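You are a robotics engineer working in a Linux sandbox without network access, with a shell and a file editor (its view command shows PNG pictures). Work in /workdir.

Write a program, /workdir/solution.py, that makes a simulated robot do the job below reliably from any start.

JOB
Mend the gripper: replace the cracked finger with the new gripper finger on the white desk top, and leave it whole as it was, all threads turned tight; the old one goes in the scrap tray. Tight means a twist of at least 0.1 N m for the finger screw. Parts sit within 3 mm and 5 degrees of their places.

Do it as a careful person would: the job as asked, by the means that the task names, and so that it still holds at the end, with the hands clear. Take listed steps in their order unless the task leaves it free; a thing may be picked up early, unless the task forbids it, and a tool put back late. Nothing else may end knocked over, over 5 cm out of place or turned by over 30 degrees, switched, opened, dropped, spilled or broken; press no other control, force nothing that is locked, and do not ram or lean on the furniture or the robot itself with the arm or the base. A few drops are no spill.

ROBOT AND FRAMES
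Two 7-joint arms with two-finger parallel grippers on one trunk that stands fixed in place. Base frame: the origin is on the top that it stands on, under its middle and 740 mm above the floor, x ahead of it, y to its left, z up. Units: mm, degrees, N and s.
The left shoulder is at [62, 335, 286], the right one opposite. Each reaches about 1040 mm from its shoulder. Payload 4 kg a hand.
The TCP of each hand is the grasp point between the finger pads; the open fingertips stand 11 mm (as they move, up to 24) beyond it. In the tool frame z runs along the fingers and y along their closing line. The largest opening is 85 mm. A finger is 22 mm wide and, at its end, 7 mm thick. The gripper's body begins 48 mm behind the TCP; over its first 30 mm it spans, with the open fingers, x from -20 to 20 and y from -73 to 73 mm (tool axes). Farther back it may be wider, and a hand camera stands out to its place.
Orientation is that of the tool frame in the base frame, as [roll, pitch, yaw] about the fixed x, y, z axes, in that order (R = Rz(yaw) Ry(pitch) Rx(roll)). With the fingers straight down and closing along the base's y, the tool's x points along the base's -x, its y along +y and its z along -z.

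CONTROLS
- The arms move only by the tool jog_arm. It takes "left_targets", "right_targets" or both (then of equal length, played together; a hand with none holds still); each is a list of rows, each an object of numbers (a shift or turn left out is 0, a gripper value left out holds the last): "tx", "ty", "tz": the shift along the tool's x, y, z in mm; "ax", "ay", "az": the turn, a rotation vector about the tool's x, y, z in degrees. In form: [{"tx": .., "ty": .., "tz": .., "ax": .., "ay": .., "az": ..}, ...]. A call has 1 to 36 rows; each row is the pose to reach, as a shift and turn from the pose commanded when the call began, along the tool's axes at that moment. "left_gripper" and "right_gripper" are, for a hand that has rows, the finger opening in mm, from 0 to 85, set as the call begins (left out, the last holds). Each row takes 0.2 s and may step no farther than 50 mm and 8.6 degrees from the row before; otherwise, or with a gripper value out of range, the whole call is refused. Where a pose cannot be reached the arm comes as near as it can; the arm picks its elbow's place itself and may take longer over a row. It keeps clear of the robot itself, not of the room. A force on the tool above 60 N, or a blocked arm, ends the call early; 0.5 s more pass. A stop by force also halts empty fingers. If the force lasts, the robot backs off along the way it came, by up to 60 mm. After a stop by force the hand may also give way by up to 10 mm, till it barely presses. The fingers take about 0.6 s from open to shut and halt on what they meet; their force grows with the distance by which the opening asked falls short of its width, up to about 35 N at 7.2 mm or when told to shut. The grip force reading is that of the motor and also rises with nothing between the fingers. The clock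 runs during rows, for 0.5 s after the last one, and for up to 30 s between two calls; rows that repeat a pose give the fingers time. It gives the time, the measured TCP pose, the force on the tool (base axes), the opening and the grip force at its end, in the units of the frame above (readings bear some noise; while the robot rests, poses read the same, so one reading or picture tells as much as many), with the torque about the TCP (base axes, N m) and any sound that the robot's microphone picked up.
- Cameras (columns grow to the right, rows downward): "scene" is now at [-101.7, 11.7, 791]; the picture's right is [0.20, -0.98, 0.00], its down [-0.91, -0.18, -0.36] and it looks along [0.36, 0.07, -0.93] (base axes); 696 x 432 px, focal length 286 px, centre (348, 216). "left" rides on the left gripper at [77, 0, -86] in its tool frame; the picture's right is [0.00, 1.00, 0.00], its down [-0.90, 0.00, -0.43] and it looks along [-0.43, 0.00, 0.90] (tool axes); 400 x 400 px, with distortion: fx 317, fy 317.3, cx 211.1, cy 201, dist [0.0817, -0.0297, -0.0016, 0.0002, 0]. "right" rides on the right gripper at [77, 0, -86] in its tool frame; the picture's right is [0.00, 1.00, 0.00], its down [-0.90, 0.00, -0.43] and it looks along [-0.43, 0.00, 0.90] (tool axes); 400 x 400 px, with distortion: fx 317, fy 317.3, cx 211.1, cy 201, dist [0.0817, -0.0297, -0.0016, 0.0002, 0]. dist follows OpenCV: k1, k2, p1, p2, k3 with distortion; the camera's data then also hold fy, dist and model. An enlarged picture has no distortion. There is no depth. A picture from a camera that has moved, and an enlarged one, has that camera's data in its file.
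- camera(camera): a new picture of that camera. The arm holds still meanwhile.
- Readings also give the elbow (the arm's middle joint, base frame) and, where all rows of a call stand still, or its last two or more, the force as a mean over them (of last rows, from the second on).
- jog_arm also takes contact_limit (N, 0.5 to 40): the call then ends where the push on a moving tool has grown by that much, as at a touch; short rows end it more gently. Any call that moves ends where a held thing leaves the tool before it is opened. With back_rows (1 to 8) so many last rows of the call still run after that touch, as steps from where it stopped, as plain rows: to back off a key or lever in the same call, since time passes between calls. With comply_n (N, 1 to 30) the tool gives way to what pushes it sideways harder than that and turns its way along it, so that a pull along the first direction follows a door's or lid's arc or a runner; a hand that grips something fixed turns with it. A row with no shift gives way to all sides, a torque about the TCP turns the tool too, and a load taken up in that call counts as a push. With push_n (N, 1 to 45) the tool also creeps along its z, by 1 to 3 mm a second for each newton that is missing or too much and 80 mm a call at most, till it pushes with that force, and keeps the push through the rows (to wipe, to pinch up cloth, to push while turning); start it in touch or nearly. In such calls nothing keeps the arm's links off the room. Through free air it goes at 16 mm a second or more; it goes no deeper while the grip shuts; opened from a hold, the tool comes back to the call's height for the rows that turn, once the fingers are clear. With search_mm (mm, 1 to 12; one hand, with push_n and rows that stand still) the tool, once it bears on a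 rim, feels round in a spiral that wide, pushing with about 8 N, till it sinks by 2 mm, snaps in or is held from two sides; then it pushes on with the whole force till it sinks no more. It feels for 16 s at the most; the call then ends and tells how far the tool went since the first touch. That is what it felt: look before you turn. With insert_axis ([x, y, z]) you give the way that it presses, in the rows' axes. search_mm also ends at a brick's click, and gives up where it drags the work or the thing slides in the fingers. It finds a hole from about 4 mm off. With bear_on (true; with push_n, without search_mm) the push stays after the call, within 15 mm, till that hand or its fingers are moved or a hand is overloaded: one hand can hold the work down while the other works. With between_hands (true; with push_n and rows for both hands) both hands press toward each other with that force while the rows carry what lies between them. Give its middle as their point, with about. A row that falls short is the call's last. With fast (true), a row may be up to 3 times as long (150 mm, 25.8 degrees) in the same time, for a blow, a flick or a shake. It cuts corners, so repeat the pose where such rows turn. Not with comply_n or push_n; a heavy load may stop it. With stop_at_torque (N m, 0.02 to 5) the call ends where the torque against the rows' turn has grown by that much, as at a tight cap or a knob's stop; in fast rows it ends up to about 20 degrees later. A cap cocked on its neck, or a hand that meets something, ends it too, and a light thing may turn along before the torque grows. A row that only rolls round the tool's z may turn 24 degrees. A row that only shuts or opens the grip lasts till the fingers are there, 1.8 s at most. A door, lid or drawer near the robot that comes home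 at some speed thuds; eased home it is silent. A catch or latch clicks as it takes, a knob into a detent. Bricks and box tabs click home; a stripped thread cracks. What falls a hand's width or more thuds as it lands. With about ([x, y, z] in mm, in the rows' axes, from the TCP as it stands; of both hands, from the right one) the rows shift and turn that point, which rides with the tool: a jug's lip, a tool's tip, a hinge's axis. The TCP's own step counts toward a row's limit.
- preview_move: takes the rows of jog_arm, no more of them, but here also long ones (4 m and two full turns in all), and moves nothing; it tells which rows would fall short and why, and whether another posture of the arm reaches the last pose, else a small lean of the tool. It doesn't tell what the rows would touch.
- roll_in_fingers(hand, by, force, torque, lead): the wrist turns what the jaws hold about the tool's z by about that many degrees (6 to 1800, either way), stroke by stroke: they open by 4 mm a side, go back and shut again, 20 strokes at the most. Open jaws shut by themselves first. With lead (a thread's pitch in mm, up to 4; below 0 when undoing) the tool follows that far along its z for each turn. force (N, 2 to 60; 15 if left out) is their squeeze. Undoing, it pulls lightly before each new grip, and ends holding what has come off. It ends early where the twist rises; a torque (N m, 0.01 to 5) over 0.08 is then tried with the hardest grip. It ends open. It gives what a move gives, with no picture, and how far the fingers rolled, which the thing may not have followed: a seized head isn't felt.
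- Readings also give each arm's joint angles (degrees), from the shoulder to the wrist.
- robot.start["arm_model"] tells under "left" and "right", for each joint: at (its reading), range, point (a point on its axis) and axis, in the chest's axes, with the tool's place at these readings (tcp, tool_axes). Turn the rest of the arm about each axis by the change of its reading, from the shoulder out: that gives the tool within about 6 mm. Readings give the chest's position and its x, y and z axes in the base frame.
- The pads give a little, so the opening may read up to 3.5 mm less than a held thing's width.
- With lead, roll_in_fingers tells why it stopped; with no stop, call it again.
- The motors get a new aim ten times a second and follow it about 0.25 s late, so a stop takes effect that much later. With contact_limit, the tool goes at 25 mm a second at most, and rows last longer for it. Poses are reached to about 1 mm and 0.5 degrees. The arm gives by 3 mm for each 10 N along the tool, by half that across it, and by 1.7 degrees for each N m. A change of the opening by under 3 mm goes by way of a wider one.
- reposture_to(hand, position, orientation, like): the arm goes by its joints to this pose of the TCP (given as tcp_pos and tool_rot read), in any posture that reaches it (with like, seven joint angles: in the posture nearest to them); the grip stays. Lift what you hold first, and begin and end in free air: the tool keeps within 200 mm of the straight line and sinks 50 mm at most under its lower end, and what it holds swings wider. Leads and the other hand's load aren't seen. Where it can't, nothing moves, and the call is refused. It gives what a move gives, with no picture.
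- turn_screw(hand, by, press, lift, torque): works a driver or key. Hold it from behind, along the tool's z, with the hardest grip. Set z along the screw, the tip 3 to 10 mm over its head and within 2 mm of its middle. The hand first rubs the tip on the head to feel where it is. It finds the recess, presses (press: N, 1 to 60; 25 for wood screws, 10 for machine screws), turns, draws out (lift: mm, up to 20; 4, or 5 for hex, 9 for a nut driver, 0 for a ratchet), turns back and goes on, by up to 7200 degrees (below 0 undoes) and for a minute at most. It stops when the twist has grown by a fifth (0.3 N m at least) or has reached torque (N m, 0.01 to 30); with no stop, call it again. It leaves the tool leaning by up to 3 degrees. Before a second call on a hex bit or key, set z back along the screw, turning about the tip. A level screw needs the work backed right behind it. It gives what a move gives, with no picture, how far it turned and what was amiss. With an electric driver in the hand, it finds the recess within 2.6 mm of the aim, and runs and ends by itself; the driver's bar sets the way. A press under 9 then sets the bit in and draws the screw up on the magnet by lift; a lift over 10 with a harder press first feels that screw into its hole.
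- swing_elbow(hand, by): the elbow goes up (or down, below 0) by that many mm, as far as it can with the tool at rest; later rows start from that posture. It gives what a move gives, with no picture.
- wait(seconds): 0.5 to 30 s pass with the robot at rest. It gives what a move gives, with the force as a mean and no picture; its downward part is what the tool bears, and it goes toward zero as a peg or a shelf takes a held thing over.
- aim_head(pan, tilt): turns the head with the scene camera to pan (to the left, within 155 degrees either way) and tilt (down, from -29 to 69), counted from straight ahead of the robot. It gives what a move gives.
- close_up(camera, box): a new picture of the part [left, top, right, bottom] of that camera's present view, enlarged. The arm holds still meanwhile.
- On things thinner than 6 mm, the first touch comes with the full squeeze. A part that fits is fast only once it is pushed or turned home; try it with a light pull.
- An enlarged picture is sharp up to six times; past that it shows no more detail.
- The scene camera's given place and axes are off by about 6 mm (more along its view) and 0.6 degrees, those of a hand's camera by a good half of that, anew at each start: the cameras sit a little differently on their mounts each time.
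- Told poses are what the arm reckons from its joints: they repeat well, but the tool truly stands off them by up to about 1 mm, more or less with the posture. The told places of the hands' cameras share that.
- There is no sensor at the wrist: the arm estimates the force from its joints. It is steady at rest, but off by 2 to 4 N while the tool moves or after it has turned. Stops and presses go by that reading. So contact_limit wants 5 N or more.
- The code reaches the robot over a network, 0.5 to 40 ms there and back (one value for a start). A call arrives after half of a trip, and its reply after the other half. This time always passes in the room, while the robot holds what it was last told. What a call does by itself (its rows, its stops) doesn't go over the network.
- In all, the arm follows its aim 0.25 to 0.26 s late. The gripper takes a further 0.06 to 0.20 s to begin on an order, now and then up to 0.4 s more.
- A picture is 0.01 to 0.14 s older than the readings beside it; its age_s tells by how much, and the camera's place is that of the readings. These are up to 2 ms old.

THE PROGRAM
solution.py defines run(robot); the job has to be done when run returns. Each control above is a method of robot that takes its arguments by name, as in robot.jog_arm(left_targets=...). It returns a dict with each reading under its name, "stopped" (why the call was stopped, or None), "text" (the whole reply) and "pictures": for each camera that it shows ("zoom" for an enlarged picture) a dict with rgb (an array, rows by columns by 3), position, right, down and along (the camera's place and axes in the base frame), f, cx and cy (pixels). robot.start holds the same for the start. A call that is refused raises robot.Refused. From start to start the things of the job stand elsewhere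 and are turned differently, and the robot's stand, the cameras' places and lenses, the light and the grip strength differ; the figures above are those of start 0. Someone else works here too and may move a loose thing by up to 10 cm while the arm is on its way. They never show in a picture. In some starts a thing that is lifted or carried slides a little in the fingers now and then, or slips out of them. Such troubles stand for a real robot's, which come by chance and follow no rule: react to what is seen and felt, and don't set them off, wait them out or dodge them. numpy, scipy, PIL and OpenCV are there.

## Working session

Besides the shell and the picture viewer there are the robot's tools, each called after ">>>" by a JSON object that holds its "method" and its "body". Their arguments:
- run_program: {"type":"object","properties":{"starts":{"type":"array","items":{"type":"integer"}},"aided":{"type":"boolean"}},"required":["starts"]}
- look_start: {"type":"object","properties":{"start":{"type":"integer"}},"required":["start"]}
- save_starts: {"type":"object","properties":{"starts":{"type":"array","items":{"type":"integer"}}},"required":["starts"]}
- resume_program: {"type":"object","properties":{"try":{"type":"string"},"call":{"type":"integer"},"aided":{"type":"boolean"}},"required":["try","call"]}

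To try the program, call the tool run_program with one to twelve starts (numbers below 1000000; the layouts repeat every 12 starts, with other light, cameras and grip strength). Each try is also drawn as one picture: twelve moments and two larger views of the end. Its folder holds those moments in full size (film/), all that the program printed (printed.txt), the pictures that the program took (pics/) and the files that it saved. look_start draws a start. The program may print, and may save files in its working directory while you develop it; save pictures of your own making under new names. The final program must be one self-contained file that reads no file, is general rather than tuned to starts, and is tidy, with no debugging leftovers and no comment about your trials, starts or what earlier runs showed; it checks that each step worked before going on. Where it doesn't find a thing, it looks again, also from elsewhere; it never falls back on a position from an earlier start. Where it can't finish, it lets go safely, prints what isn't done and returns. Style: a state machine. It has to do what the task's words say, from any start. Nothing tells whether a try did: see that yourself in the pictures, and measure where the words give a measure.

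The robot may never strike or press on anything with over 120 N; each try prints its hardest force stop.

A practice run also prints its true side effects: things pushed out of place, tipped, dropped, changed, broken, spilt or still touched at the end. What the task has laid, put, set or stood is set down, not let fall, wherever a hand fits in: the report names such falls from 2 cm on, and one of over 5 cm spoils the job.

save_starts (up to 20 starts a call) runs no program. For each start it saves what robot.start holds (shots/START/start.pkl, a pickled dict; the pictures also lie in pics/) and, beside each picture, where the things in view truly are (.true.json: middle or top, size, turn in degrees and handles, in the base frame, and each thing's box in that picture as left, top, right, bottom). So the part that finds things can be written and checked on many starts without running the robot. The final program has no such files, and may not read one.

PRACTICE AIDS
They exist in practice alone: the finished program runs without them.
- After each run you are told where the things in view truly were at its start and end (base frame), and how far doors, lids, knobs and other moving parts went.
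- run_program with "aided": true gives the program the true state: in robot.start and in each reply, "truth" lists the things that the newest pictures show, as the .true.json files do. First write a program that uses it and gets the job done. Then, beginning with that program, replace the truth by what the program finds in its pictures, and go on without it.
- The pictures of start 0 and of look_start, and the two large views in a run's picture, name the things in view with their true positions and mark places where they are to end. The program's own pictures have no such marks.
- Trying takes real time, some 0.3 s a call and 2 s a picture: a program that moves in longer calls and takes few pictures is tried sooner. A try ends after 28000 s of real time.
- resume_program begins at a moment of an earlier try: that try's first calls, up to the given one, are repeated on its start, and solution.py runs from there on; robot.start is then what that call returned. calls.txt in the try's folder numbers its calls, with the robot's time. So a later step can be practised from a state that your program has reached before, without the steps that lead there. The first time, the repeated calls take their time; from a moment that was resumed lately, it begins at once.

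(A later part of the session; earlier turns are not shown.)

```bash
cd /workdir; cat src/c_vision.py
```

```text
# ---------------------------------------------------------------- pictures

def camera_pose(picture):
    axes = np.column_stack([picture[name] for name in ("right", "down", "along")])
    return frame(picture["position"], Rotation.from_matrix(axes).as_matrix())


class View:
    """An enlarged picture with its pinhole camera and its white-balanced colours."""

    def __init__(self, picture, correction, white):
        self.told = camera_pose(picture)
        self.pose = self.told @ correction
        self.focal, self.centre = picture["f"], np.array([picture["cx"], picture["cy"]]) - 0.5
        self.rgb = (cv2.GaussianBlur(picture["rgb"].astype(np.float32), (0, 0), 1.0) + 4) / white
        red, green, blue = np.moveaxis(np.log(self.rgb), -1, 0)
        self.redness, self.yellowness = red - green, green - blue
        grey = (np.abs(self.redness) < 0.12) & (np.abs(self.yellowness) < 0.15)
        self.rgb /= np.percentile(self.rgb[grey, 1] if grey.mean() > 0.1 else self.rgb.max(-1), 75)
        self.light = self.rgb.max(-1)

    def mask(self, colour):
        (least_red, most_red), (least_yellow, most_yellow) = COLOURS[colour]
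        return ((self.redness > least_red) & (self.redness < most_red) & (self.light > 0.2)
                & (self.yellowness > least_yellow) & (self.yellowness < most_yellow))

    def pixels(self, points):
        local = (np.asarray(points) - self.pose[:3, 3]) @ self.pose[:3, :3]
        return self.centre + self.focal * local[..., :2] / np.maximum(local[..., 2:], 1.0)

    def ray(self, pixel):
        return self.pose[:3, :3] @ np.r_[(np.asarray(pixel) - self.centre) / self.focal, 1]

    def ground(self, pixel, height):
        """The point at this height that shows at the pixel."""
        ray = self.ray(pixel)
        return self.pose[:3, 3] + ray * (height - self.pose[2, 3]) / min(ray[2], -0.05)

    def pixel_size(self, point):
        return abs((point - self.pose[:3, 3]) @ self.pose[:3, 2]) / self.focal

    def sample(self, image, points):
        """The image's values where these points show."""
        columns, rows = np.moveaxis(self.pixels(points), -1, 0)
        return ndimage.map_coordinates(image.astype(np.float32), (rows, columns), order=1, mode="nearest")

    def blobs(self, colour, height, least, most):
        """(mask, corner, middle) of each patch of this colour whose area in mm2 lies in the range."""
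        mask = cv2.morphologyEx(self.mask(colour).astype(np.uint8), cv2.MORPH_OPEN, np.ones((3, 3)))
        if colour == "tan":
            mask = cv2.morphologyEx(mask, cv2.MORPH_CLOSE, np.ones((5, 5)))
        labels = ndimage.label(ndimage.binary_fill_holes(mask))[0]
        for index, (rows, columns) in enumerate(ndimage.find_objects(labels), 1):
            patch, corner = labels[rows, columns] == index, np.array([columns.start, rows.start])
            middle = self.ground(corner + ndimage.center_of_mass(patch)[::-1], height)
            if least < patch.sum() * self.pixel_size(middle) ** 2 < most:
                yield patch, corner, middle


class Eye:
    """A camera, with the correction of its told place once that is known."""

    def __init__(self, name, link, carrier=np.eye(4)):
        picture = link.robot.start["pictures"][name]
        self.name, self.link = name, link
        self.size = np.array(picture["rgb"].shape[1::-1])
        self.focal, self.centre = picture["f"], np.array([picture["cx"], picture["cy"]])
        self.mount = inverse(carrier) @ camera_pose(picture)
        self.correction = np.eye(4)
        self.whites = []            # the colour of the desk in each wide view so far

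    def view(self, picture):
        return View(picture, self.correction, np.median(self.whites, axis=0))

    def picture(self, low, high):
        box = [int(round(value)) for value in (*low, *high)]
        return self.link.call("close_up", camera=self.name, box=box)["pictures"]["zoom"]

    def wide(self):
        picture = self.picture((0, 0), self.size)
        rgb = picture["rgb"].reshape(-1, 3).astype(np.float32) + 4
        bright = rgb[rgb[:, 1] >= np.percentile(rgb[:, 1], 70)]
        self.whites.append(np.median(bright / bright[:, 1:2], axis=0))
        return self.view(picture)

    def close(self, carrier, point, half):
        """A view of what lies within so many mm of the point."""
        local = apply(inverse(carrier @ self.mount @ self.correction), point)
        radius = np.clip(self.focal * half / max(local[2], 1), self.size.min() / 12, self.size.min() / 2)
        middle = np.clip(self.centre + self.focal * local[:2] / max(local[2], 1), radius, self.size - radius)
        return self.view(self.picture(middle - radius, middle + radius))

    def panorama(self, corners):
        """One sharp view, pieced together from four, of the ground that these corners span."""
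        pixels = np.clip(self.wide().pixels(corners), 0, self.size)
        tile = self.size * min((np.ptp(pixels, axis=0) / self.size).max(), 1) / 2
        middle = np.clip((pixels.min(0) + pixels.max(0)) / 2, tile, self.size - tile)
        tiles = [self.picture(np.maximum(low - 2, 0), np.minimum(low + tile + 2, self.size))
                 for low in middle - tile * np.array([(0, 0), (0, 1), (1, 0), (1, 1)])]
        centre = np.max([(tile["cx"], tile["cy"]) for tile in tiles], 0)
        canvas = np.zeros((*self.size[::-1] * 2, 3), np.uint8)
        for tile in tiles:
            scale = tiles[0]["f"] / tile["f"]
            placing = np.c_[np.eye(2) * scale, centre - scale * np.array([tile["cx"], tile["cy"]])]
            cv2.warpAffine(tile["rgb"], placing, canvas.shape[1::-1], canvas, cv2.INTER_NEAREST, cv2.BORDER_TRANSPARENT)
        return self.view(dict(tiles[0], rgb=canvas, cx=centre[0], cy=centre[1]))


# ---------------------------------------------------------------- the things and how they are found
# A finger's frame lies under the middle of its foot; x points away from its upright.

def prism(profile, width):
    return np.array([(x, y, z) for x, z in profile for y in (-width / 2, width / 2)], float)


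def resting(solids, rotation):
    """The frame of solids that lie so turned on a level, with their middle above the origin."""
    corners = apply(rotation, np.vstack(solids))
    return shift(*-corners[:, :2].mean(0), -corners[:, 2].min()) @ rotation


COLOURS = {"orange": ((0.38, 1.2), (0.28, 2.0)), "tan": ((0.14, 0.42), (0.11, 0.6)),
           "red": ((0.5, 2.5), (-0.3, 0.3)), "green": ((-1.5, -0.18), (0.15, 1.2))}
FINGER = [prism([(-32, 0), (32, 0), (32, 8), (-32, 8)], 24),
          prism([(-29, 8), (-15, 8), (-23, 70), (-29, 70)], 24)]
FINGER_RESTS = [resting(FINGER, rotation) for rotation in
                (turn(), turn(x=90), turn(x=-90), turn(y=-90), turn(y=131.5))]
FOOT = 8.0                      # thickness of a finger's foot
HOLES = np.array([(20, 0, FOOT), (-2, 0, FOOT)], float)     # the outer and the inner one
POCKET_FLOOR = 74.0
OTHER_FINGER = shift(x=-98) @ turn(z=180)
TRAY = [prism([(-68, 0), (68, 0), (70, 28), (-70, 28)], 109)]
TRAY_FLOOR = 4.0
HOLE_WIDTH, HEAD_WIDTH = 7.4, 10.5
HEAD_RIM = 3.0                  # height of the visible rim of a screw's head over its underside
SHANK = 13.0                    # length of a screw under its head
DRIVER_DIP = 3.0                # a lying screwdriver points so far down
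DRIVER_LENGTH, NECK = 204.0, 90.0       # from the screwdriver's rear end to its tip and to its green neck


def match(view, blob, solids, rests, height):
    """(overlap, pose) of the placement of the solids on a level that best explains the blob."""
    patch, corner, middle = blob
    scale = min(1.0, 70 / max(patch.shape))
    margin = int(max(patch.shape) * 0.4) + 4
    seen = cv2.resize(np.pad(patch, margin).astype(np.float32), None, fx=scale, fy=scale, interpolation=cv2.INTER_AREA)
    seen = cv2.GaussianBlur(seen, (0, 0), 1.0)

    def drawn(pose):
        canvas = np.zeros(seen.shape, np.uint8)
        for corners in solids:
            outline = (view.pixels(apply(pose, corners)) - corner + margin + 0.5) * scale - 0.5
            cv2.fillConvexPoly(canvas, cv2.convexHull(np.int32(outline * 16)), 255, cv2.LINE_AA, 4)
        return cv2.GaussianBlur(canvas.astype(np.float32) / 255, (0, 0), 1.0)

    def misfit(place, rest):
        shape = drawn(level((*place[:2], height), place[2]) @ rest)
        return 1 - 2 * (shape * seen).sum() / ((shape ** 2).sum() + (seen ** 2).sum())

    def centred(yaw, rest):
        moments = cv2.moments(drawn(level((*middle[:2], height), yaw) @ rest))
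        pixel = np.array([moments["m10"], moments["m01"]]) / max(moments["m00"], 1e-6)
        shown = view.ground((pixel + 0.5) / scale - 0.5 + corner - margin, middle[2])
        return np.r_[2 * middle[:2] - shown[:2], yaw]

    guesses = sorted(((centred(yaw, rest), rest) for rest in rests for yaw in range(0, 360, 15)),
                     key=lambda guess: misfit(*guess))
    fits = [(minimize(misfit, place, (rest,), "Nelder-Mead", options={
        "initial_simplex": place + np.vstack([np.zeros(3), np.diag([2, 2, 6])]), "xatol": 0.15, "fatol": 1e-4}), rest)
        for place, rest in guesses[:3]]
    fit, rest = min(fits, key=lambda fit: fit[0].fun)
    return 1 - fit.fun, level((*fit.x[:2], height), fit.x[2]) @ rest


def find_fingers(view, colour, height=0.0, rests=FINGER_RESTS):
    return [match(view, blob, FINGER, rests, height) for blob in view.blobs(colour, height + 18, 500, 4500)]


def find_trays(view):
    return [match(view, blob, TRAY, [turn()], 0.0) for blob in view.blobs("red", 15, 9000, 24000)]


def find_mounts(view):
    """Poses of a mounted tan finger that faces an orange one."""
    tan = view.mask("tan")
    found = []
    for overlap, intact in find_fingers(view, "orange", POCKET_FLOOR, FINGER_RESTS[:1]):
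        cracked = intact @ OTHER_FINGER
        foot = [(x, y, FOOT) for x in (-10, 6, 9, 12, 28) for y in (-8, -4, 4, 8)]
        found.append((overlap * min(1.0, 0.5 + view.sample(tan, apply(cracked, foot)).mean()), cracked))
    return found


def find_drivers(view):
    """Frames at the rear end of a screwdriver, x toward its tip: a green neck between a dark grip and a shaft."""
    green = view.mask("green")
    handle = green | (view.light < 0.45)
    yaws = np.arange(0, 360, 1.5)
    axes = np.array([(turn(z=yaw) @ turn(y=DRIVER_DIP))[:3, 0] for yaw in yaws])
    found = []
    for _, _, collar in view.blobs("green", 14, 200, 2000):
        sight = unit(view.pose[:3, 3] - collar)
        sideways = unit(np.cross(axes, sight))

        def mean(image, along, across, which=slice(None)):
            """Means along the axis, for each yaw and each distance from the axis."""
            points = (collar + np.subtract(along, NECK)[:, None, None, None] * axes[which][:, None]
                      + np.array(across)[:, None] * sideways[which][:, None])
            return view.sample(image, points).mean(0)

        behind = np.arange(14, 62, 4)
        fit = mean(handle, behind, np.arange(-15, 16, 2)).mean(1) - mean(handle, behind, (-21, -19, -17, 17, 19, 21)).mean(1)
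        best = [np.argmax(fit)]
        yaw = yaws[best][0] + np.average(wrap(yaws - yaws[best]), weights=np.maximum(fit - 0.9 * fit[best], 0) + 1e-12)
        grip = mean(handle & ~green, np.arange(36, 60, 3), (-5, 0, 5), best).mean()
        cap = min(1.0, mean(green, np.arange(-16, 20, 2), (-8, -4, 4, 8), best).mean() / 0.08)
        cuts = np.array([mean(view.light, [along], np.arange(-10, 10.1, 0.5), best)[0] for along in range(122, 200, 2)])
        streaks = np.abs(cuts - ndimage.median_filter(cuts, (1, 27), mode="nearest"))[:, 10:-10].max(1)
        shaft = min(1.0, (streaks > 0.06).mean() / 0.5)
        lean = axes[best][0] @ sight / sight[2]
        pose = level((*collar[:2], 13), yaw) @ turn(y=DRIVER_DIP) @ shift(x=-NECK + 9 * min(lean, 0))
        if sight[2] > 0.35:
            found.append((grip * (0.8 + 0.2 * cap) * (0.7 + 0.3 * shaft), pose))
    return found


def find_circles(view, pose, middles, diameter, leeway):
    """Screw heads or holes on a finger's foot, looked for about these points of the finger's frame.

    Returns their places in the base frame and how clear each is, from 0 to about 1."""
    cell, radius = 0.15, diameter / 2
    span = np.arange(-leeway - radius - 3, leeway + radius + 3.01, cell)
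    grid = np.stack([*np.meshgrid(span, span, indexing="ij"), np.zeros((len(span),) * 2)], -1)
    excess = view.rgb[..., 0] - view.rgb[..., 2]
    tops = np.array([view.sample(excess, apply(pose, middle + grid)) for middle in middles])
    tops /= max(np.percentile(tops, 90), 0.1)
    near = np.arange(-int((radius + 2) / cell), int((radius + 2) / cell) + 1) * cell
    outward = np.hypot(*np.meshgrid(near, near)) - radius
    ring = outward * np.exp(-(outward / 0.7) ** 2) / np.maximum(outward + radius, 1)
    edges = np.array([cv2.filter2D(top, -1, ring / ring[ring > 0].sum()) for top in tops])
    together = ndimage.maximum_filter(edges, (1, 13, 13)).min(0) * (np.abs(grid).max(-1) <= leeway)
    common = grid[np.unravel_index(together.argmax(), together.shape)]
    places, strengths = [], []
    for middle, edge in zip(middles, edges):
        edge = edge * (norm(grid - common) < 2.8)
        weights = np.maximum(edge - 0.93 * edge.max(), 0) + 1e-12
        places.append(middle + np.average(grid.reshape(-1, 3), 0, weights.ravel()))
        strengths.append(edge.max())
    return apply(pose, places), np.array(strengths)


def find_bit(views, size):
    """The pixel where the held screwdriver's black tip ends, from views of it over changing ground.

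    size is the width of a pixel at the tip."""
    light = np.max([view.light for view in views], axis=0)
    dark = np.maximum(1 - light / np.median(light), 0)

    def box(width, height, right=0.0, down=0.0):
        mean = ndimage.uniform_filter(dark, (int(height / size), int(width / size)))
        return ndimage.shift(mean, (-down / size, -right / size), order=0, cval=1)

    fit = box(6, 2) - np.max([box(9, 2, down=-5), box(2, 4, right=-5), box(2, 4, right=5)], axis=0)
    row, column = np.unravel_index(fit.argmax(), fit.shape)
    if fit[row, column] < 0.25:
        return None
    corner = np.array([column - int(4.5 / size), row - int(5 / size)])
    black = dark[corner[1]:row + int(1 / size), corner[0]:column + int(4.5 / size)] > 0.55 * box(6, 2)[row, column]
    columns = np.nonzero(black.sum(0) > 2)[0]
    middle = (columns[0] + columns[-1]) / 2
    if not 5.3 < np.ptp(columns) * size < 7.2:
        return None
    return corner + (middle, black.argmax(0)[columns[np.abs(columns - middle) * size < 2.7]].mean() - 0.5)


def adjust(sightings, guess):
    """The camera's correction and the seat's pose that explain several views of the seat's two screws."""
    def unpack(values):
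        return frame(values[:3]) @ turn(*values[3:6]), level((*values[6:8], POCKET_FLOOR), values[8])

    def residuals(values):
        correction, seat = unpack(values)
        heads = apply(seat, HOLES + (0, 0, HEAD_RIM))
        errors = []
        for view, pixels in sightings:
            view.pose = view.told @ correction
            errors.append((view.pixels(heads) - pixels).ravel() * view.pixel_size(heads[0]))
        return np.r_[np.concatenate(errors) / 0.12, values[:6] / (2, 2, 5, 0.35, 0.35, 0.35)]

    fit = least_squares(residuals, np.r_[np.zeros(6), guess[:2, 3], heading(guess[:3, 0])])
    residuals(fit.x)
    return (*unpack(fit.x), 0.12 * np.abs(fit.fun[:-6]).max())
```

```bash
cd /workdir; cat src/d_bench.py src/e_driver.py
```

```text
# ---------------------------------------------------------------- the bench: where things are

SURE = 0.85                 # the least score at which a thing counts as found
DESK_CORNERS = [(x, y, 0) for x in (-90, 700) for y in (-520, 520)]
SIDE_ROOM = 620.0           # a work place leaves about this much room to each side of the work
SIZES = {"tray": ((0, 0, 14), (70, 55, 14)), "screwdriver": ((102, 0, 0), (102, 16, 16)),
         "new finger": ((0, 0, 35), (32, 12, 35)), "old finger": ((0, 0, 35), (32, 12, 35))}
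GRIPPER_BOXES = [((-49, 0, -69), (98, 60, 5)), ((-49, 0, -41), (88, 27, 30)), ((-49, 0, -2), (86, 17, 10)),
                 ((-24, 0, 36), (9, 13, 34)), ((-74, 0, 36), (9, 13, 34))]
Option = namedtuple("Option", "cost hand poses joints detail")


def cheapest(options, purpose):
    best = min(options, key=lambda option: option.cost, default=None)
    if best is None or not np.isfinite(best.cost):
        raise Trouble(f"no arm can reach to {purpose}")
    return best


def option(hand, poses, penalty=0.0, detail=None, **circumstances):
    cost, joints = hand.plan(poses, **circumstances)
    return Option(cost + penalty, hand, poses, joints, detail)


class Bench:
    """The two hands, the cameras and what is known of the things on the desk."""

    def __init__(self, robot):
        self.link, self.room = Link(robot), Room()
        self.hands = left, right = [Hand(name, self.link, self.room) for name in ("left", "right")]
        left.other, right.other = right, left
        self.head = Eye("scene", self.link)
        self.eyes = {hand: Eye(hand.name, self.link, hand.pose) for hand in self.hands}
        self.places = {}            # thing -> its pose when last seen
        self.seats = {}             # calibrated hand -> the cracked finger's seat as that hand reckons it

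    def note(self, thing, pose):
        self.places[thing] = pose
        boxes = GRIPPER_BOXES if thing == "seat" else [SIZES[thing]]
        self.room.things[thing] = [(pose @ frame(middle), half) for middle, half in boxes]
        if thing == "seat":
            middle = apply(pose, GRIPPER_BOXES[0][0])[1]
            self.room.sides = np.array([min(middle - SIDE_ROOM, -SHOULDER_ROOM), max(middle + SIDE_ROOM, SHOULDER_ROOM)])

    def lifted(self, thing):
        """Keeps only the ground that the thing stood on."""
        self.room.things[thing] = [(level((*pose[:2, 3], 0), heading(pose[:3, 0])), (*half[:2], 0))
                                   for pose, half in self.room.things[thing]]

    def view(self, hand, point, half):
        return self.eyes[hand].close(hand.pose, point, half)

    def candidates(self, thing, view):
        """(score, pose) of what looks like the thing, best first."""
        if thing == "seat":
            found = find_mounts(view)
        elif thing == "tray":
            found = find_trays(view)
        elif thing == "screwdriver":
            found = find_drivers(view)
        elif thing == "old finger":
            found = find_fingers(view, "tan", TRAY_FLOOR)
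        else:
            intact = apply(self.places["seat"] @ OTHER_FINGER, (-10, 0, 18))
            found = [(score, pose) for score, pose in find_fingers(view, "orange")
                     if norm(view.ground(view.pixels(apply(pose, (-10, 0, 18))), intact[2]) - intact) > 32]
        return sorted(found, key=lambda candidate: -candidate[0])

    def spot(self, thing, view):
        """Notes the thing's pose if the view shows it clearly."""
        found = self.candidates(thing, view)
        if found and found[0][0] > SURE:
            self.note(thing, found[0][1])
            return True
        return False

    def overlook(self, point):
        """Brings a hand's camera high over the point; returns its view, or None where no arm gets there."""
        options = [option(hand, [pose], hand.busy + distance(hand.pose, pose) / 300 + aside / 200)
                   for hand in self.hands for azimuth in range(0, 360, 45) for aside in (0, 120, 240)
                   for pose in [level((*point[:2], 480 if hand.held else 360), azimuth) @ downward((aside, 0, 0), 0)]]
        try:
            best = cheapest(options, "look")
            best.hand.go(best.poses[0], best.joints)
        except Slip:
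            raise
        except Trouble:
            return None
        return self.eyes[best.hand].wide()

    def search(self, thing, panorama=None):
        """Looks for the thing with the head's camera, then with the hands' from ever farther afield."""
        if panorama is None:
            for hand in self.hands:
                hand.park(hand.other.body())
            panorama = self.head.panorama(DESK_CORNERS)
        if self.spot(thing, panorama):
            return
        if any(self.spot(thing, self.eyes[hand].wide()) for hand in self.hands):
            return
        middle = self.places.get(thing, self.places.get("seat", shift(250)))[:2, 3]
        grid = sorted(itertools.product((100, 320, 540), (-440, -220, 0, 220, 440)), key=lambda at: norm(at - middle))
        doubtful = [pose[:2, 3] for score, pose in self.candidates(thing, panorama)[:2] if score > 0.5]
        for point in sorted(doubtful + [middle], key=lambda at: norm(at - middle)) + grid:
            view = self.overlook(point)
            if view and self.spot(thing, view):
                return
        raise Trouble(f"the {thing} is nowhere to be seen")

    def approach(self, thing, options_for, opening=None):
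        """Brings a hand over the thing, looking again until it lies where the plan has it.

        options_for gives the ways to deal with the thing at a pose; each begins with a pose to look from."""
        for _ in range(6):
            planned = self.places[thing]
            best = cheapest(options_for(planned), f"the {thing}")
            if best.hand.held:
                return best
            best.hand.go(best.poses[0], best.joints)
            if opening is not None:
                best.hand.release(opening)
            if not self.spot(thing, self.eyes[best.hand].wide()):
                self.search(thing)
            elif distance(planned, self.places[thing]) < 30 or thing == "tray" and norm((planned - self.places[thing])[:3, 3]) < 25:
                return best
        raise Trouble(f"the {thing} does not stay where it was seen")

    def calibrate(self, hand):
        """Finds the errors of the hand's camera by looking at the cracked finger's screws from all round."""
        seat = self.places["seat"]
        heads = HOLES + (0, 0, HEAD_RIM)
        stops = []
        for azimuth, heights in ((-100, (100, 130)), (-50, (176, 140)), (0, (100, 130)), (50, (176, 140)), (100, (100, 130))):
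            options = [option(hand, [seat @ downward((9, 0, height), azimuth + aside)], rank + abs(aside) / 15, opening=85)
                       for rank, height in enumerate(heights) for aside in (0, -15, 15)]
            best = min(options, key=lambda each: each.cost)
            if best.cost < 5:
                stops.append(best)
        if len(stops) < 4:
            return
        if norm(stops[0].joints - hand.joints) > norm(stops[-1].joints - hand.joints):
            stops.reverse()
        hand.go(raised(stops[0].poses[0], 40), np.vstack([hand.plan([raised(stops[0].poses[0], 40)] + stops[0].poses)[1]]
                                                         + [stop.joints for stop in stops]))
        found = find_fingers(self.view(hand, apply(seat, (0, 0, 20)), 75), "tan", POCKET_FLOOR, FINGER_RESTS[:1])
        score, seen = max(found, key=lambda each: each[0], default=(0, None))
        if score < 0.8 or distance(seen, seat) > 40:
            raise Trouble("the cracked finger is not where it seemed to be")
        over = seen @ inverse(seat)
        sightings = []
        for stop in stops:
            hand.travel(over @ stop.poses[0], stop.joints[0])
            view = self.view(hand, apply(seen, heads.mean(0)), 30)
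            places, clearness = find_circles(view, seen, heads, HEAD_WIDTH, 14)
            if clearness.min() > 0.3:
                sightings.append((view, view.pixels(places)))
        if len(sightings) < 3:
            raise Trouble("the cracked finger's screws cannot be made out")
        seen = adjust(sightings, seen)[1]
        sightings = [(view, view.pixels(find_circles(view, seen, heads, HEAD_WIDTH, 2)[0])) for view, _ in sightings]
        correction, seen, misfit = adjust(sightings, seen)
        if misfit > 0.7:
            raise Trouble(f"the views of the {hand.name} camera do not agree")
        self.eyes[hand].correction, self.seats[hand] = correction, seen
        self.note("seat", seen)

# ---------------------------------------------------------------- the screwdriver
# Its frame lies at its rear end, x toward the tip. One hand picks it up by the neck and passes it
# to the other, which holds it from behind.

DRIVER_BALLS = np.vstack([balls_along((14, 0, 0), (96, 0, 0), 5, 17), balls_along((120, 0, 0), (200, 0, 0), 5, 5)])
NECK_OPEN, REAR_OPEN = 46.0, 56.0   # openings with which the hands come to it
TIP_AT_PALM = (0.0, 0.0, 156.0)     # the tip in the tool frame when the rear end touches the palm
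BLACK_END = 0.8                     # seen from the hand, the tip seems to end so much too early
STROKE = 49.0                       # half of a stroke: a quarter turn and the bit's play
PRESS = 2.6                         # the bit is aimed so far below where it rests
SEATED, LOOSE = 1.1, 6.0            # the tip's height over the foot in a seated and in a loose screw
TWIST = 0.35                        # N m at which tightening stops


def neck_grasps():
    """(penalty, tool pose in the screwdriver's frame) for a hand that comes from above."""
    for azimuth, pitch, roll in itertools.product((0, 180), (0, -12, 12, -24, 24, -34, 34), (0, -14, 14, -28, 28)):
        grasp = shift(x=NECK) @ turn(x=roll) @ turn(y=pitch - DRIVER_DIP) @ downward((0, 0, 15 + abs(roll) / 7), azimuth)
        yield (pitch / 20) ** 2 + (roll / 12) ** 2 + azimuth / 180, grasp


class Screwdriver:
    """Fetching, using and putting back the screwdriver."""

    def __init__(self, bench):
        self.bench = bench
        self.home = None            # where it was picked up and has to lie in the end
        self.astray = False         # whether it has left its home
        self.neck_grasp = None      # how it is held by the neck, if it is
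        self.tip = np.array(TIP_AT_PALM)
        self.sight = None           # the camera's line to the black tip, in the tool frame
        self.azimuth = None         # the middle of the strokes

    @property
    def hand(self):
        return next((hand for hand in self.bench.hands if hand.held == "screwdriver"), None)

    @property
    def bit(self):
        """The frame at the tip, z along the shaft, in the tool frame."""
        return frame(self.tip) @ turn(*np.degrees(np.cross((0, 0, 1), unit(self.tip))))

    @property
    def rear_grasp(self):
        return shift(x=DRIVER_LENGTH) @ turn(y=90) @ inverse(self.bit)

    def upright(self, point, azimuth):
        """The tool pose that holds the screwdriver plumb with its tip at the point."""
        return downward(point, azimuth) @ inverse(self.bit)

    # from the desk to the working hand and back

    def work_options(self, hand):
        seat = self.bench.seats[hand]
        outward = heading(seat[:3, 0])
        load = moved_balls(inverse(self.rear_grasp), DRIVER_BALLS)
        for aside in range(-140, 141, 20):
            azimuth = outward + aside
            poses = [self.upright(apply(seat, (9, 0, 90)), outward + np.clip(aside, -100, 100))]
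            poses += [self.upright(apply(seat, hole + (0, 0, rise)), azimuth + swing)
                      for hole, rise in zip(HOLES, (30, 0)) for swing in (-STROKE, STROKE)]
            yield option(hand, poses, abs(aside) / 200, azimuth, opening=34, load=load, ignore=["seat"])

    def desk_options(self, hand, pose):
        for penalty, grasp in neck_grasps():
            at = pose @ grasp
            poses = [at @ shift(z=-150), at @ shift(z=-60), at, raised(at, 90)]
            yield option(hand, poses, penalty, grasp, opening=NECK_OPEN, load=NOTHING, ignore=["screwdriver"])

    def meeting(self, picker, grasp):
        """Where the two hands can both hold it, as low and as near to the middle of the work as may be."""
        worker, room = picker.other, self.bench.room
        normals, offsets = room.free_ground()
        spots = [((np.maximum((normals @ (x, y) - offsets).max() + 40, 0) / 45) ** 2 + abs(y) / 150 + z / 70, (x, y, z))
                 for x in range(200, 500, 50) for y in (-80, 0, 80) for z in (260, 320, 380, 440)]
        toward = heading(picker.arm.shoulder - worker.arm.shoulder)
        load, best = moved_balls(inverse(grasp), DRIVER_BALLS), (np.inf,)
        for remoteness, spot in sorted(spots):
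            if remoteness + 1.5 > best[0]:
                break
            for aside, dip, roll in itertools.product((-30, 0, 30), (25, 40, 55), (-25, 0, 25)):
                pose = level(spot, toward + aside) @ turn(y=dip) @ turn(x=roll) @ shift(x=-60)
                neck = option(picker, [pose @ grasp @ shift(z=-70), pose @ grasp], remoteness, opening=NECK_OPEN, load=load)
                for quarter in range(4 if neck.cost < best[0] else 0):
                    at = pose @ turn(x=90 * quarter) @ self.rear_grasp
                    rear = option(worker, [at @ shift(z=-90), at], opening=REAR_OPEN, load=NOTHING)
                    if neck.cost + rear.cost < best[0]:
                        others = picker.body(neck.joints, NECK_OPEN, NOTHING)
                        if worker.clearance(rear.joints, worker.tool_balls(REAR_OPEN, NOTHING), others).min() > 3:
                            best = (neck.cost + rear.cost, neck, rear)
        if not np.isfinite(best[0]):
            raise Trouble("the hands cannot meet to pass the screwdriver")
        return best[1:]

    def pick_up(self, pickers):
        """Lifts it by the neck with one of the (penalty, hand)."""
        bench = self.bench
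        best = bench.approach("screwdriver", lambda pose: (
            each._replace(cost=each.cost + penalty) for penalty, hand in pickers
            for each in self.desk_options(hand, pose)), NECK_OPEN)
        hand, grasp, seen = best.hand, best.detail, bench.places["screwdriver"]
        hand.move(seen @ grasp @ shift(z=-75))
        if bench.spot("screwdriver", bench.eyes[hand].wide()) and distance(seen, bench.places["screwdriver"]) > 15:
            raise Trouble("the screwdriver has been moved")
        at = bench.places["screwdriver"] @ grasp
        hand.move(at @ shift(z=-35))
        if hand.press(at) > 8:
            raise Trouble("something is in the way of the screwdriver's neck")
        self.take_neck(hand, grasp)
        if not self.astray:
            self.home = bench.places["screwdriver"]
        self.astray = True
        bench.lifted("screwdriver")
        hand.move(raised(hand.aim, 90), step=20)

    def take_neck(self, hand, grasp):
        hand.take("screwdriver", (20, 34), moved_balls(inverse(grasp), DRIVER_BALLS))
        self.neck_grasp = grasp

    def pass_on(self):
        """From the hand at its neck to the other one, which takes it from behind."""
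        picker, worker = self.hand, self.hand.other
        self.tip = np.array(TIP_AT_PALM)
        neck, rear = self.meeting(picker, self.neck_grasp)
        picker.go(neck.poses[1], neck.joints[1:])
        worker.release(REAR_OPEN)
        worker.travel(rear.poses[0], rear.joints[0])
        worker.move(rear.poses[1] @ shift(z=-60))
        if worker.press(rear.poses[1] @ shift(z=-10), 9) > 4:
            worker.move(rear.poses[0])
            raise Trouble("the screwdriver's handle does not enter the jaws")
        worker.touch(rear.poses[1] @ shift(z=12), 6, 1.5)
        worker.take("screwdriver", (26, 38), moved_balls(inverse(self.rear_grasp), DRIVER_BALLS))
        self.neck_grasp = None
        picker.release(NECK_OPEN)
        picker.move(neck.poses[0])

    def pass_back(self):
        worker, picker = self.hand, self.hand.other
        grasp = cheapest(self.desk_options(picker, self.home), "the screwdriver's place").detail
        neck, rear = self.meeting(picker, grasp)
        worker.go(rear.poses[1], rear.joints[1:])
        picker.release(NECK_OPEN)
        picker.travel(neck.poses[0], neck.joints[0])
        picker.move(neck.poses[1] @ shift(z=-40))
        if picker.press(neck.poses[1], 9) > 5:
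            picker.move(neck.poses[0])
            raise Trouble("the screwdriver's neck does not enter the jaws")
        self.take_neck(picker, grasp)
        worker.release(REAR_OPEN)
        worker.move(rear.poses[0])

    def lay_down(self):
        hand, at = self.hand, self.home @ self.neck_grasp
        best = cheapest([option(hand, [raised(at, 90), at], load=NOTHING, ignore=["screwdriver"])], "the screwdriver's place")
        hand.go(best.poses[0], best.joints)
        hand.move(raised(at, 15), step=25)
        hand.press(raised(at, -3), 9)
        hand.release(NECK_OPEN)
        self.astray = False
        self.bench.note("screwdriver", self.home)
        hand.move(at @ shift(z=-110))

    # at the screws

    def set_length(self, length):
        origin, ray = self.sight
        black = origin + ray * (length - BLACK_END - origin[2]) / ray[2]
        self.tip = black + BLACK_END * unit(black)

    def sight_tip(self, hover):
        """Looks at the tip over changing ground until two views agree."""
        hand, views, last = self.hand, [], None
        seat = self.bench.seats[hand]
        for along, across in ((70, 0), (70, 70), (0, 70), (70, -70), (0, -70), (0, 0), (0, 110), (0, -110)):
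            spot = frame(seat[:3, :3] @ (along, across, 0)) @ hover.poses[0]
            if hand.plan([hand.aim, spot])[0] < hover.cost + 3:
                hand.move(spot)
                expected = apply(hand.pose, self.tip)
                views.append(self.bench.view(hand, expected, 28))
                pixel = find_bit(views, views[-1].pixel_size(expected))
                if pixel is not None and last is not None and norm(pixel - last) < 2:
                    return apply(inverse(hand.pose), views[-1].pose[:3, 3]), views[-1].ray(pixel) @ hand.pose[:3, :3]
                last = pixel
        raise Trouble("the screwdriver's tip cannot be made out")

    def measure(self):
        """Finds the tip in the hand, by sight and by a touch on the finger's foot."""
        hand = self.hand
        best = cheapest(self.work_options(hand), "the screws")
        self.azimuth = best.detail
        hand.go(best.poses[0], best.joints)
        self.sight = self.sight_tip(best)
        self.set_length(self.tip[2])
        foot = apply(self.bench.seats[hand], (9, 7, FOOT))
        hand.move(self.upright(foot + (0, 0, 82), self.azimuth))
        hand.move(self.upright(foot + (0, 0, 14), self.azimuth))
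        touched = hand.feel(self.upright(foot - (0, 0, 12), self.azimuth))
        length = self.tip[2] + apply(hand.pose, self.tip)[2] - foot[2]
        self.draw_out()
        if not touched or abs(length - TIP_AT_PALM[2]) > 14:
            raise Trouble("the screwdriver's tip did not meet the foot")
        self.set_length(length)

    def aim_at(self, index, rise):
        """The place of a screw whose head stands so high, as seen from right above it."""
        hand = self.hand
        seat = self.bench.seats[hand]
        outward = heading(seat[:3, 0])
        head = HOLES[index] + (0, 0, HEAD_RIM + rise)
        hand.move(raised(hand.aim, max(seat[2, 3] + 40 - apply(hand.aim, self.tip)[2], 0)))
        hand.move(self.upright(apply(seat, head + (0, 0, 32)), outward + np.clip(wrap(self.azimuth - outward), -100, 100)))
        places, clearness = find_circles(self.bench.view(hand, apply(seat, head), 20), seat, [head], HEAD_WIDTH, 3)
        if clearness[0] < 0.25:
            raise Trouble("a screw's head is not where it should be")
        return places[0] - (0, 0, HEAD_RIM + rise)

    def stroke(self, place, height, way, **options):
        """Lifts the bit, turns it back, sets it in and turns it (way 1 undoes, -1 tightens).

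        Returns the tip's height over the foot, and the angle at which the turn was stopped, if it was."""
        hand = self.hand

        def at(rise, swing):
            return self.upright(place + (0, 0, rise), self.azimuth + swing)

        swing = wrap(heading(hand.aim[:3, 0]) - self.azimuth)
        back = np.linspace(swing, -way * STROKE, int(abs(swing + way * STROKE) / 8.3) + 2)
        poses = hand.line(at(height + 5, swing), 12) + [at(height + 5.5, angle) for angle in back]
        if hand.play(poses + [at(height + 1, back[-1]), at(height - PRESS, back[-1])]):
            raise Trouble("the screwdriver met something on its way into the screw")
        stopped = hand.play([at(height - PRESS, way * angle) for angle in np.linspace(-STROKE, STROKE, 13)[1:]], **options)
        reached = apply(hand.pose, self.tip)[2] - place[2]
        return reached, wrap(heading(hand.pose[:3, 0]) - self.azimuth) if stopped else None

    def draw_out(self):
        self.hand.move(raised(self.hand.pose, 30))

    def undo(self, index, heights):
        """Turns a screw out until it rises no more; heights keeps the tip's height after each stroke."""
        place = self.aim_at(index, heights[index] - SEATED)
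        history = []
        while len(history) < 32:
            heights[index] = np.clip(self.stroke(place, heights[index], 1)[0], SEATED, LOOSE + 1)
            history.append(heights[index])
            if len(history) > 4 and history[-1] - history[-4] < 0.3:
                break
        self.draw_out()
        if abs(heights[index] - LOOSE) > 0.8:
            raise Trouble("the screw does not come up")

    def run_in(self, index, heights, until):
        """Turns a screw in until the tip is down to that height, or until it is tight; tells whether it is."""
        place = self.aim_at(index, heights[index] - SEATED)
        history, stops, tight = [], [], False
        while not tight and heights[index] > until:
            height, angle = self.stroke(place, heights[index], -1, stop_at_torque=TWIST)
            heights[index] = np.clip(height, SEATED - 1, LOOSE + 1)
            history.append(height)
            stops = stops + [angle] if angle is not None else []
            tight = len(stops) > 1 and abs(stops[-1] - stops[-2]) < 15 and height < SEATED + 0.9
            if not tight and len(history) > 7 and history[-7] - history[-1] < 0.4:
                self.draw_out()
                raise Trouble("the screw does not go in")
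        self.draw_out()
        return tight
```

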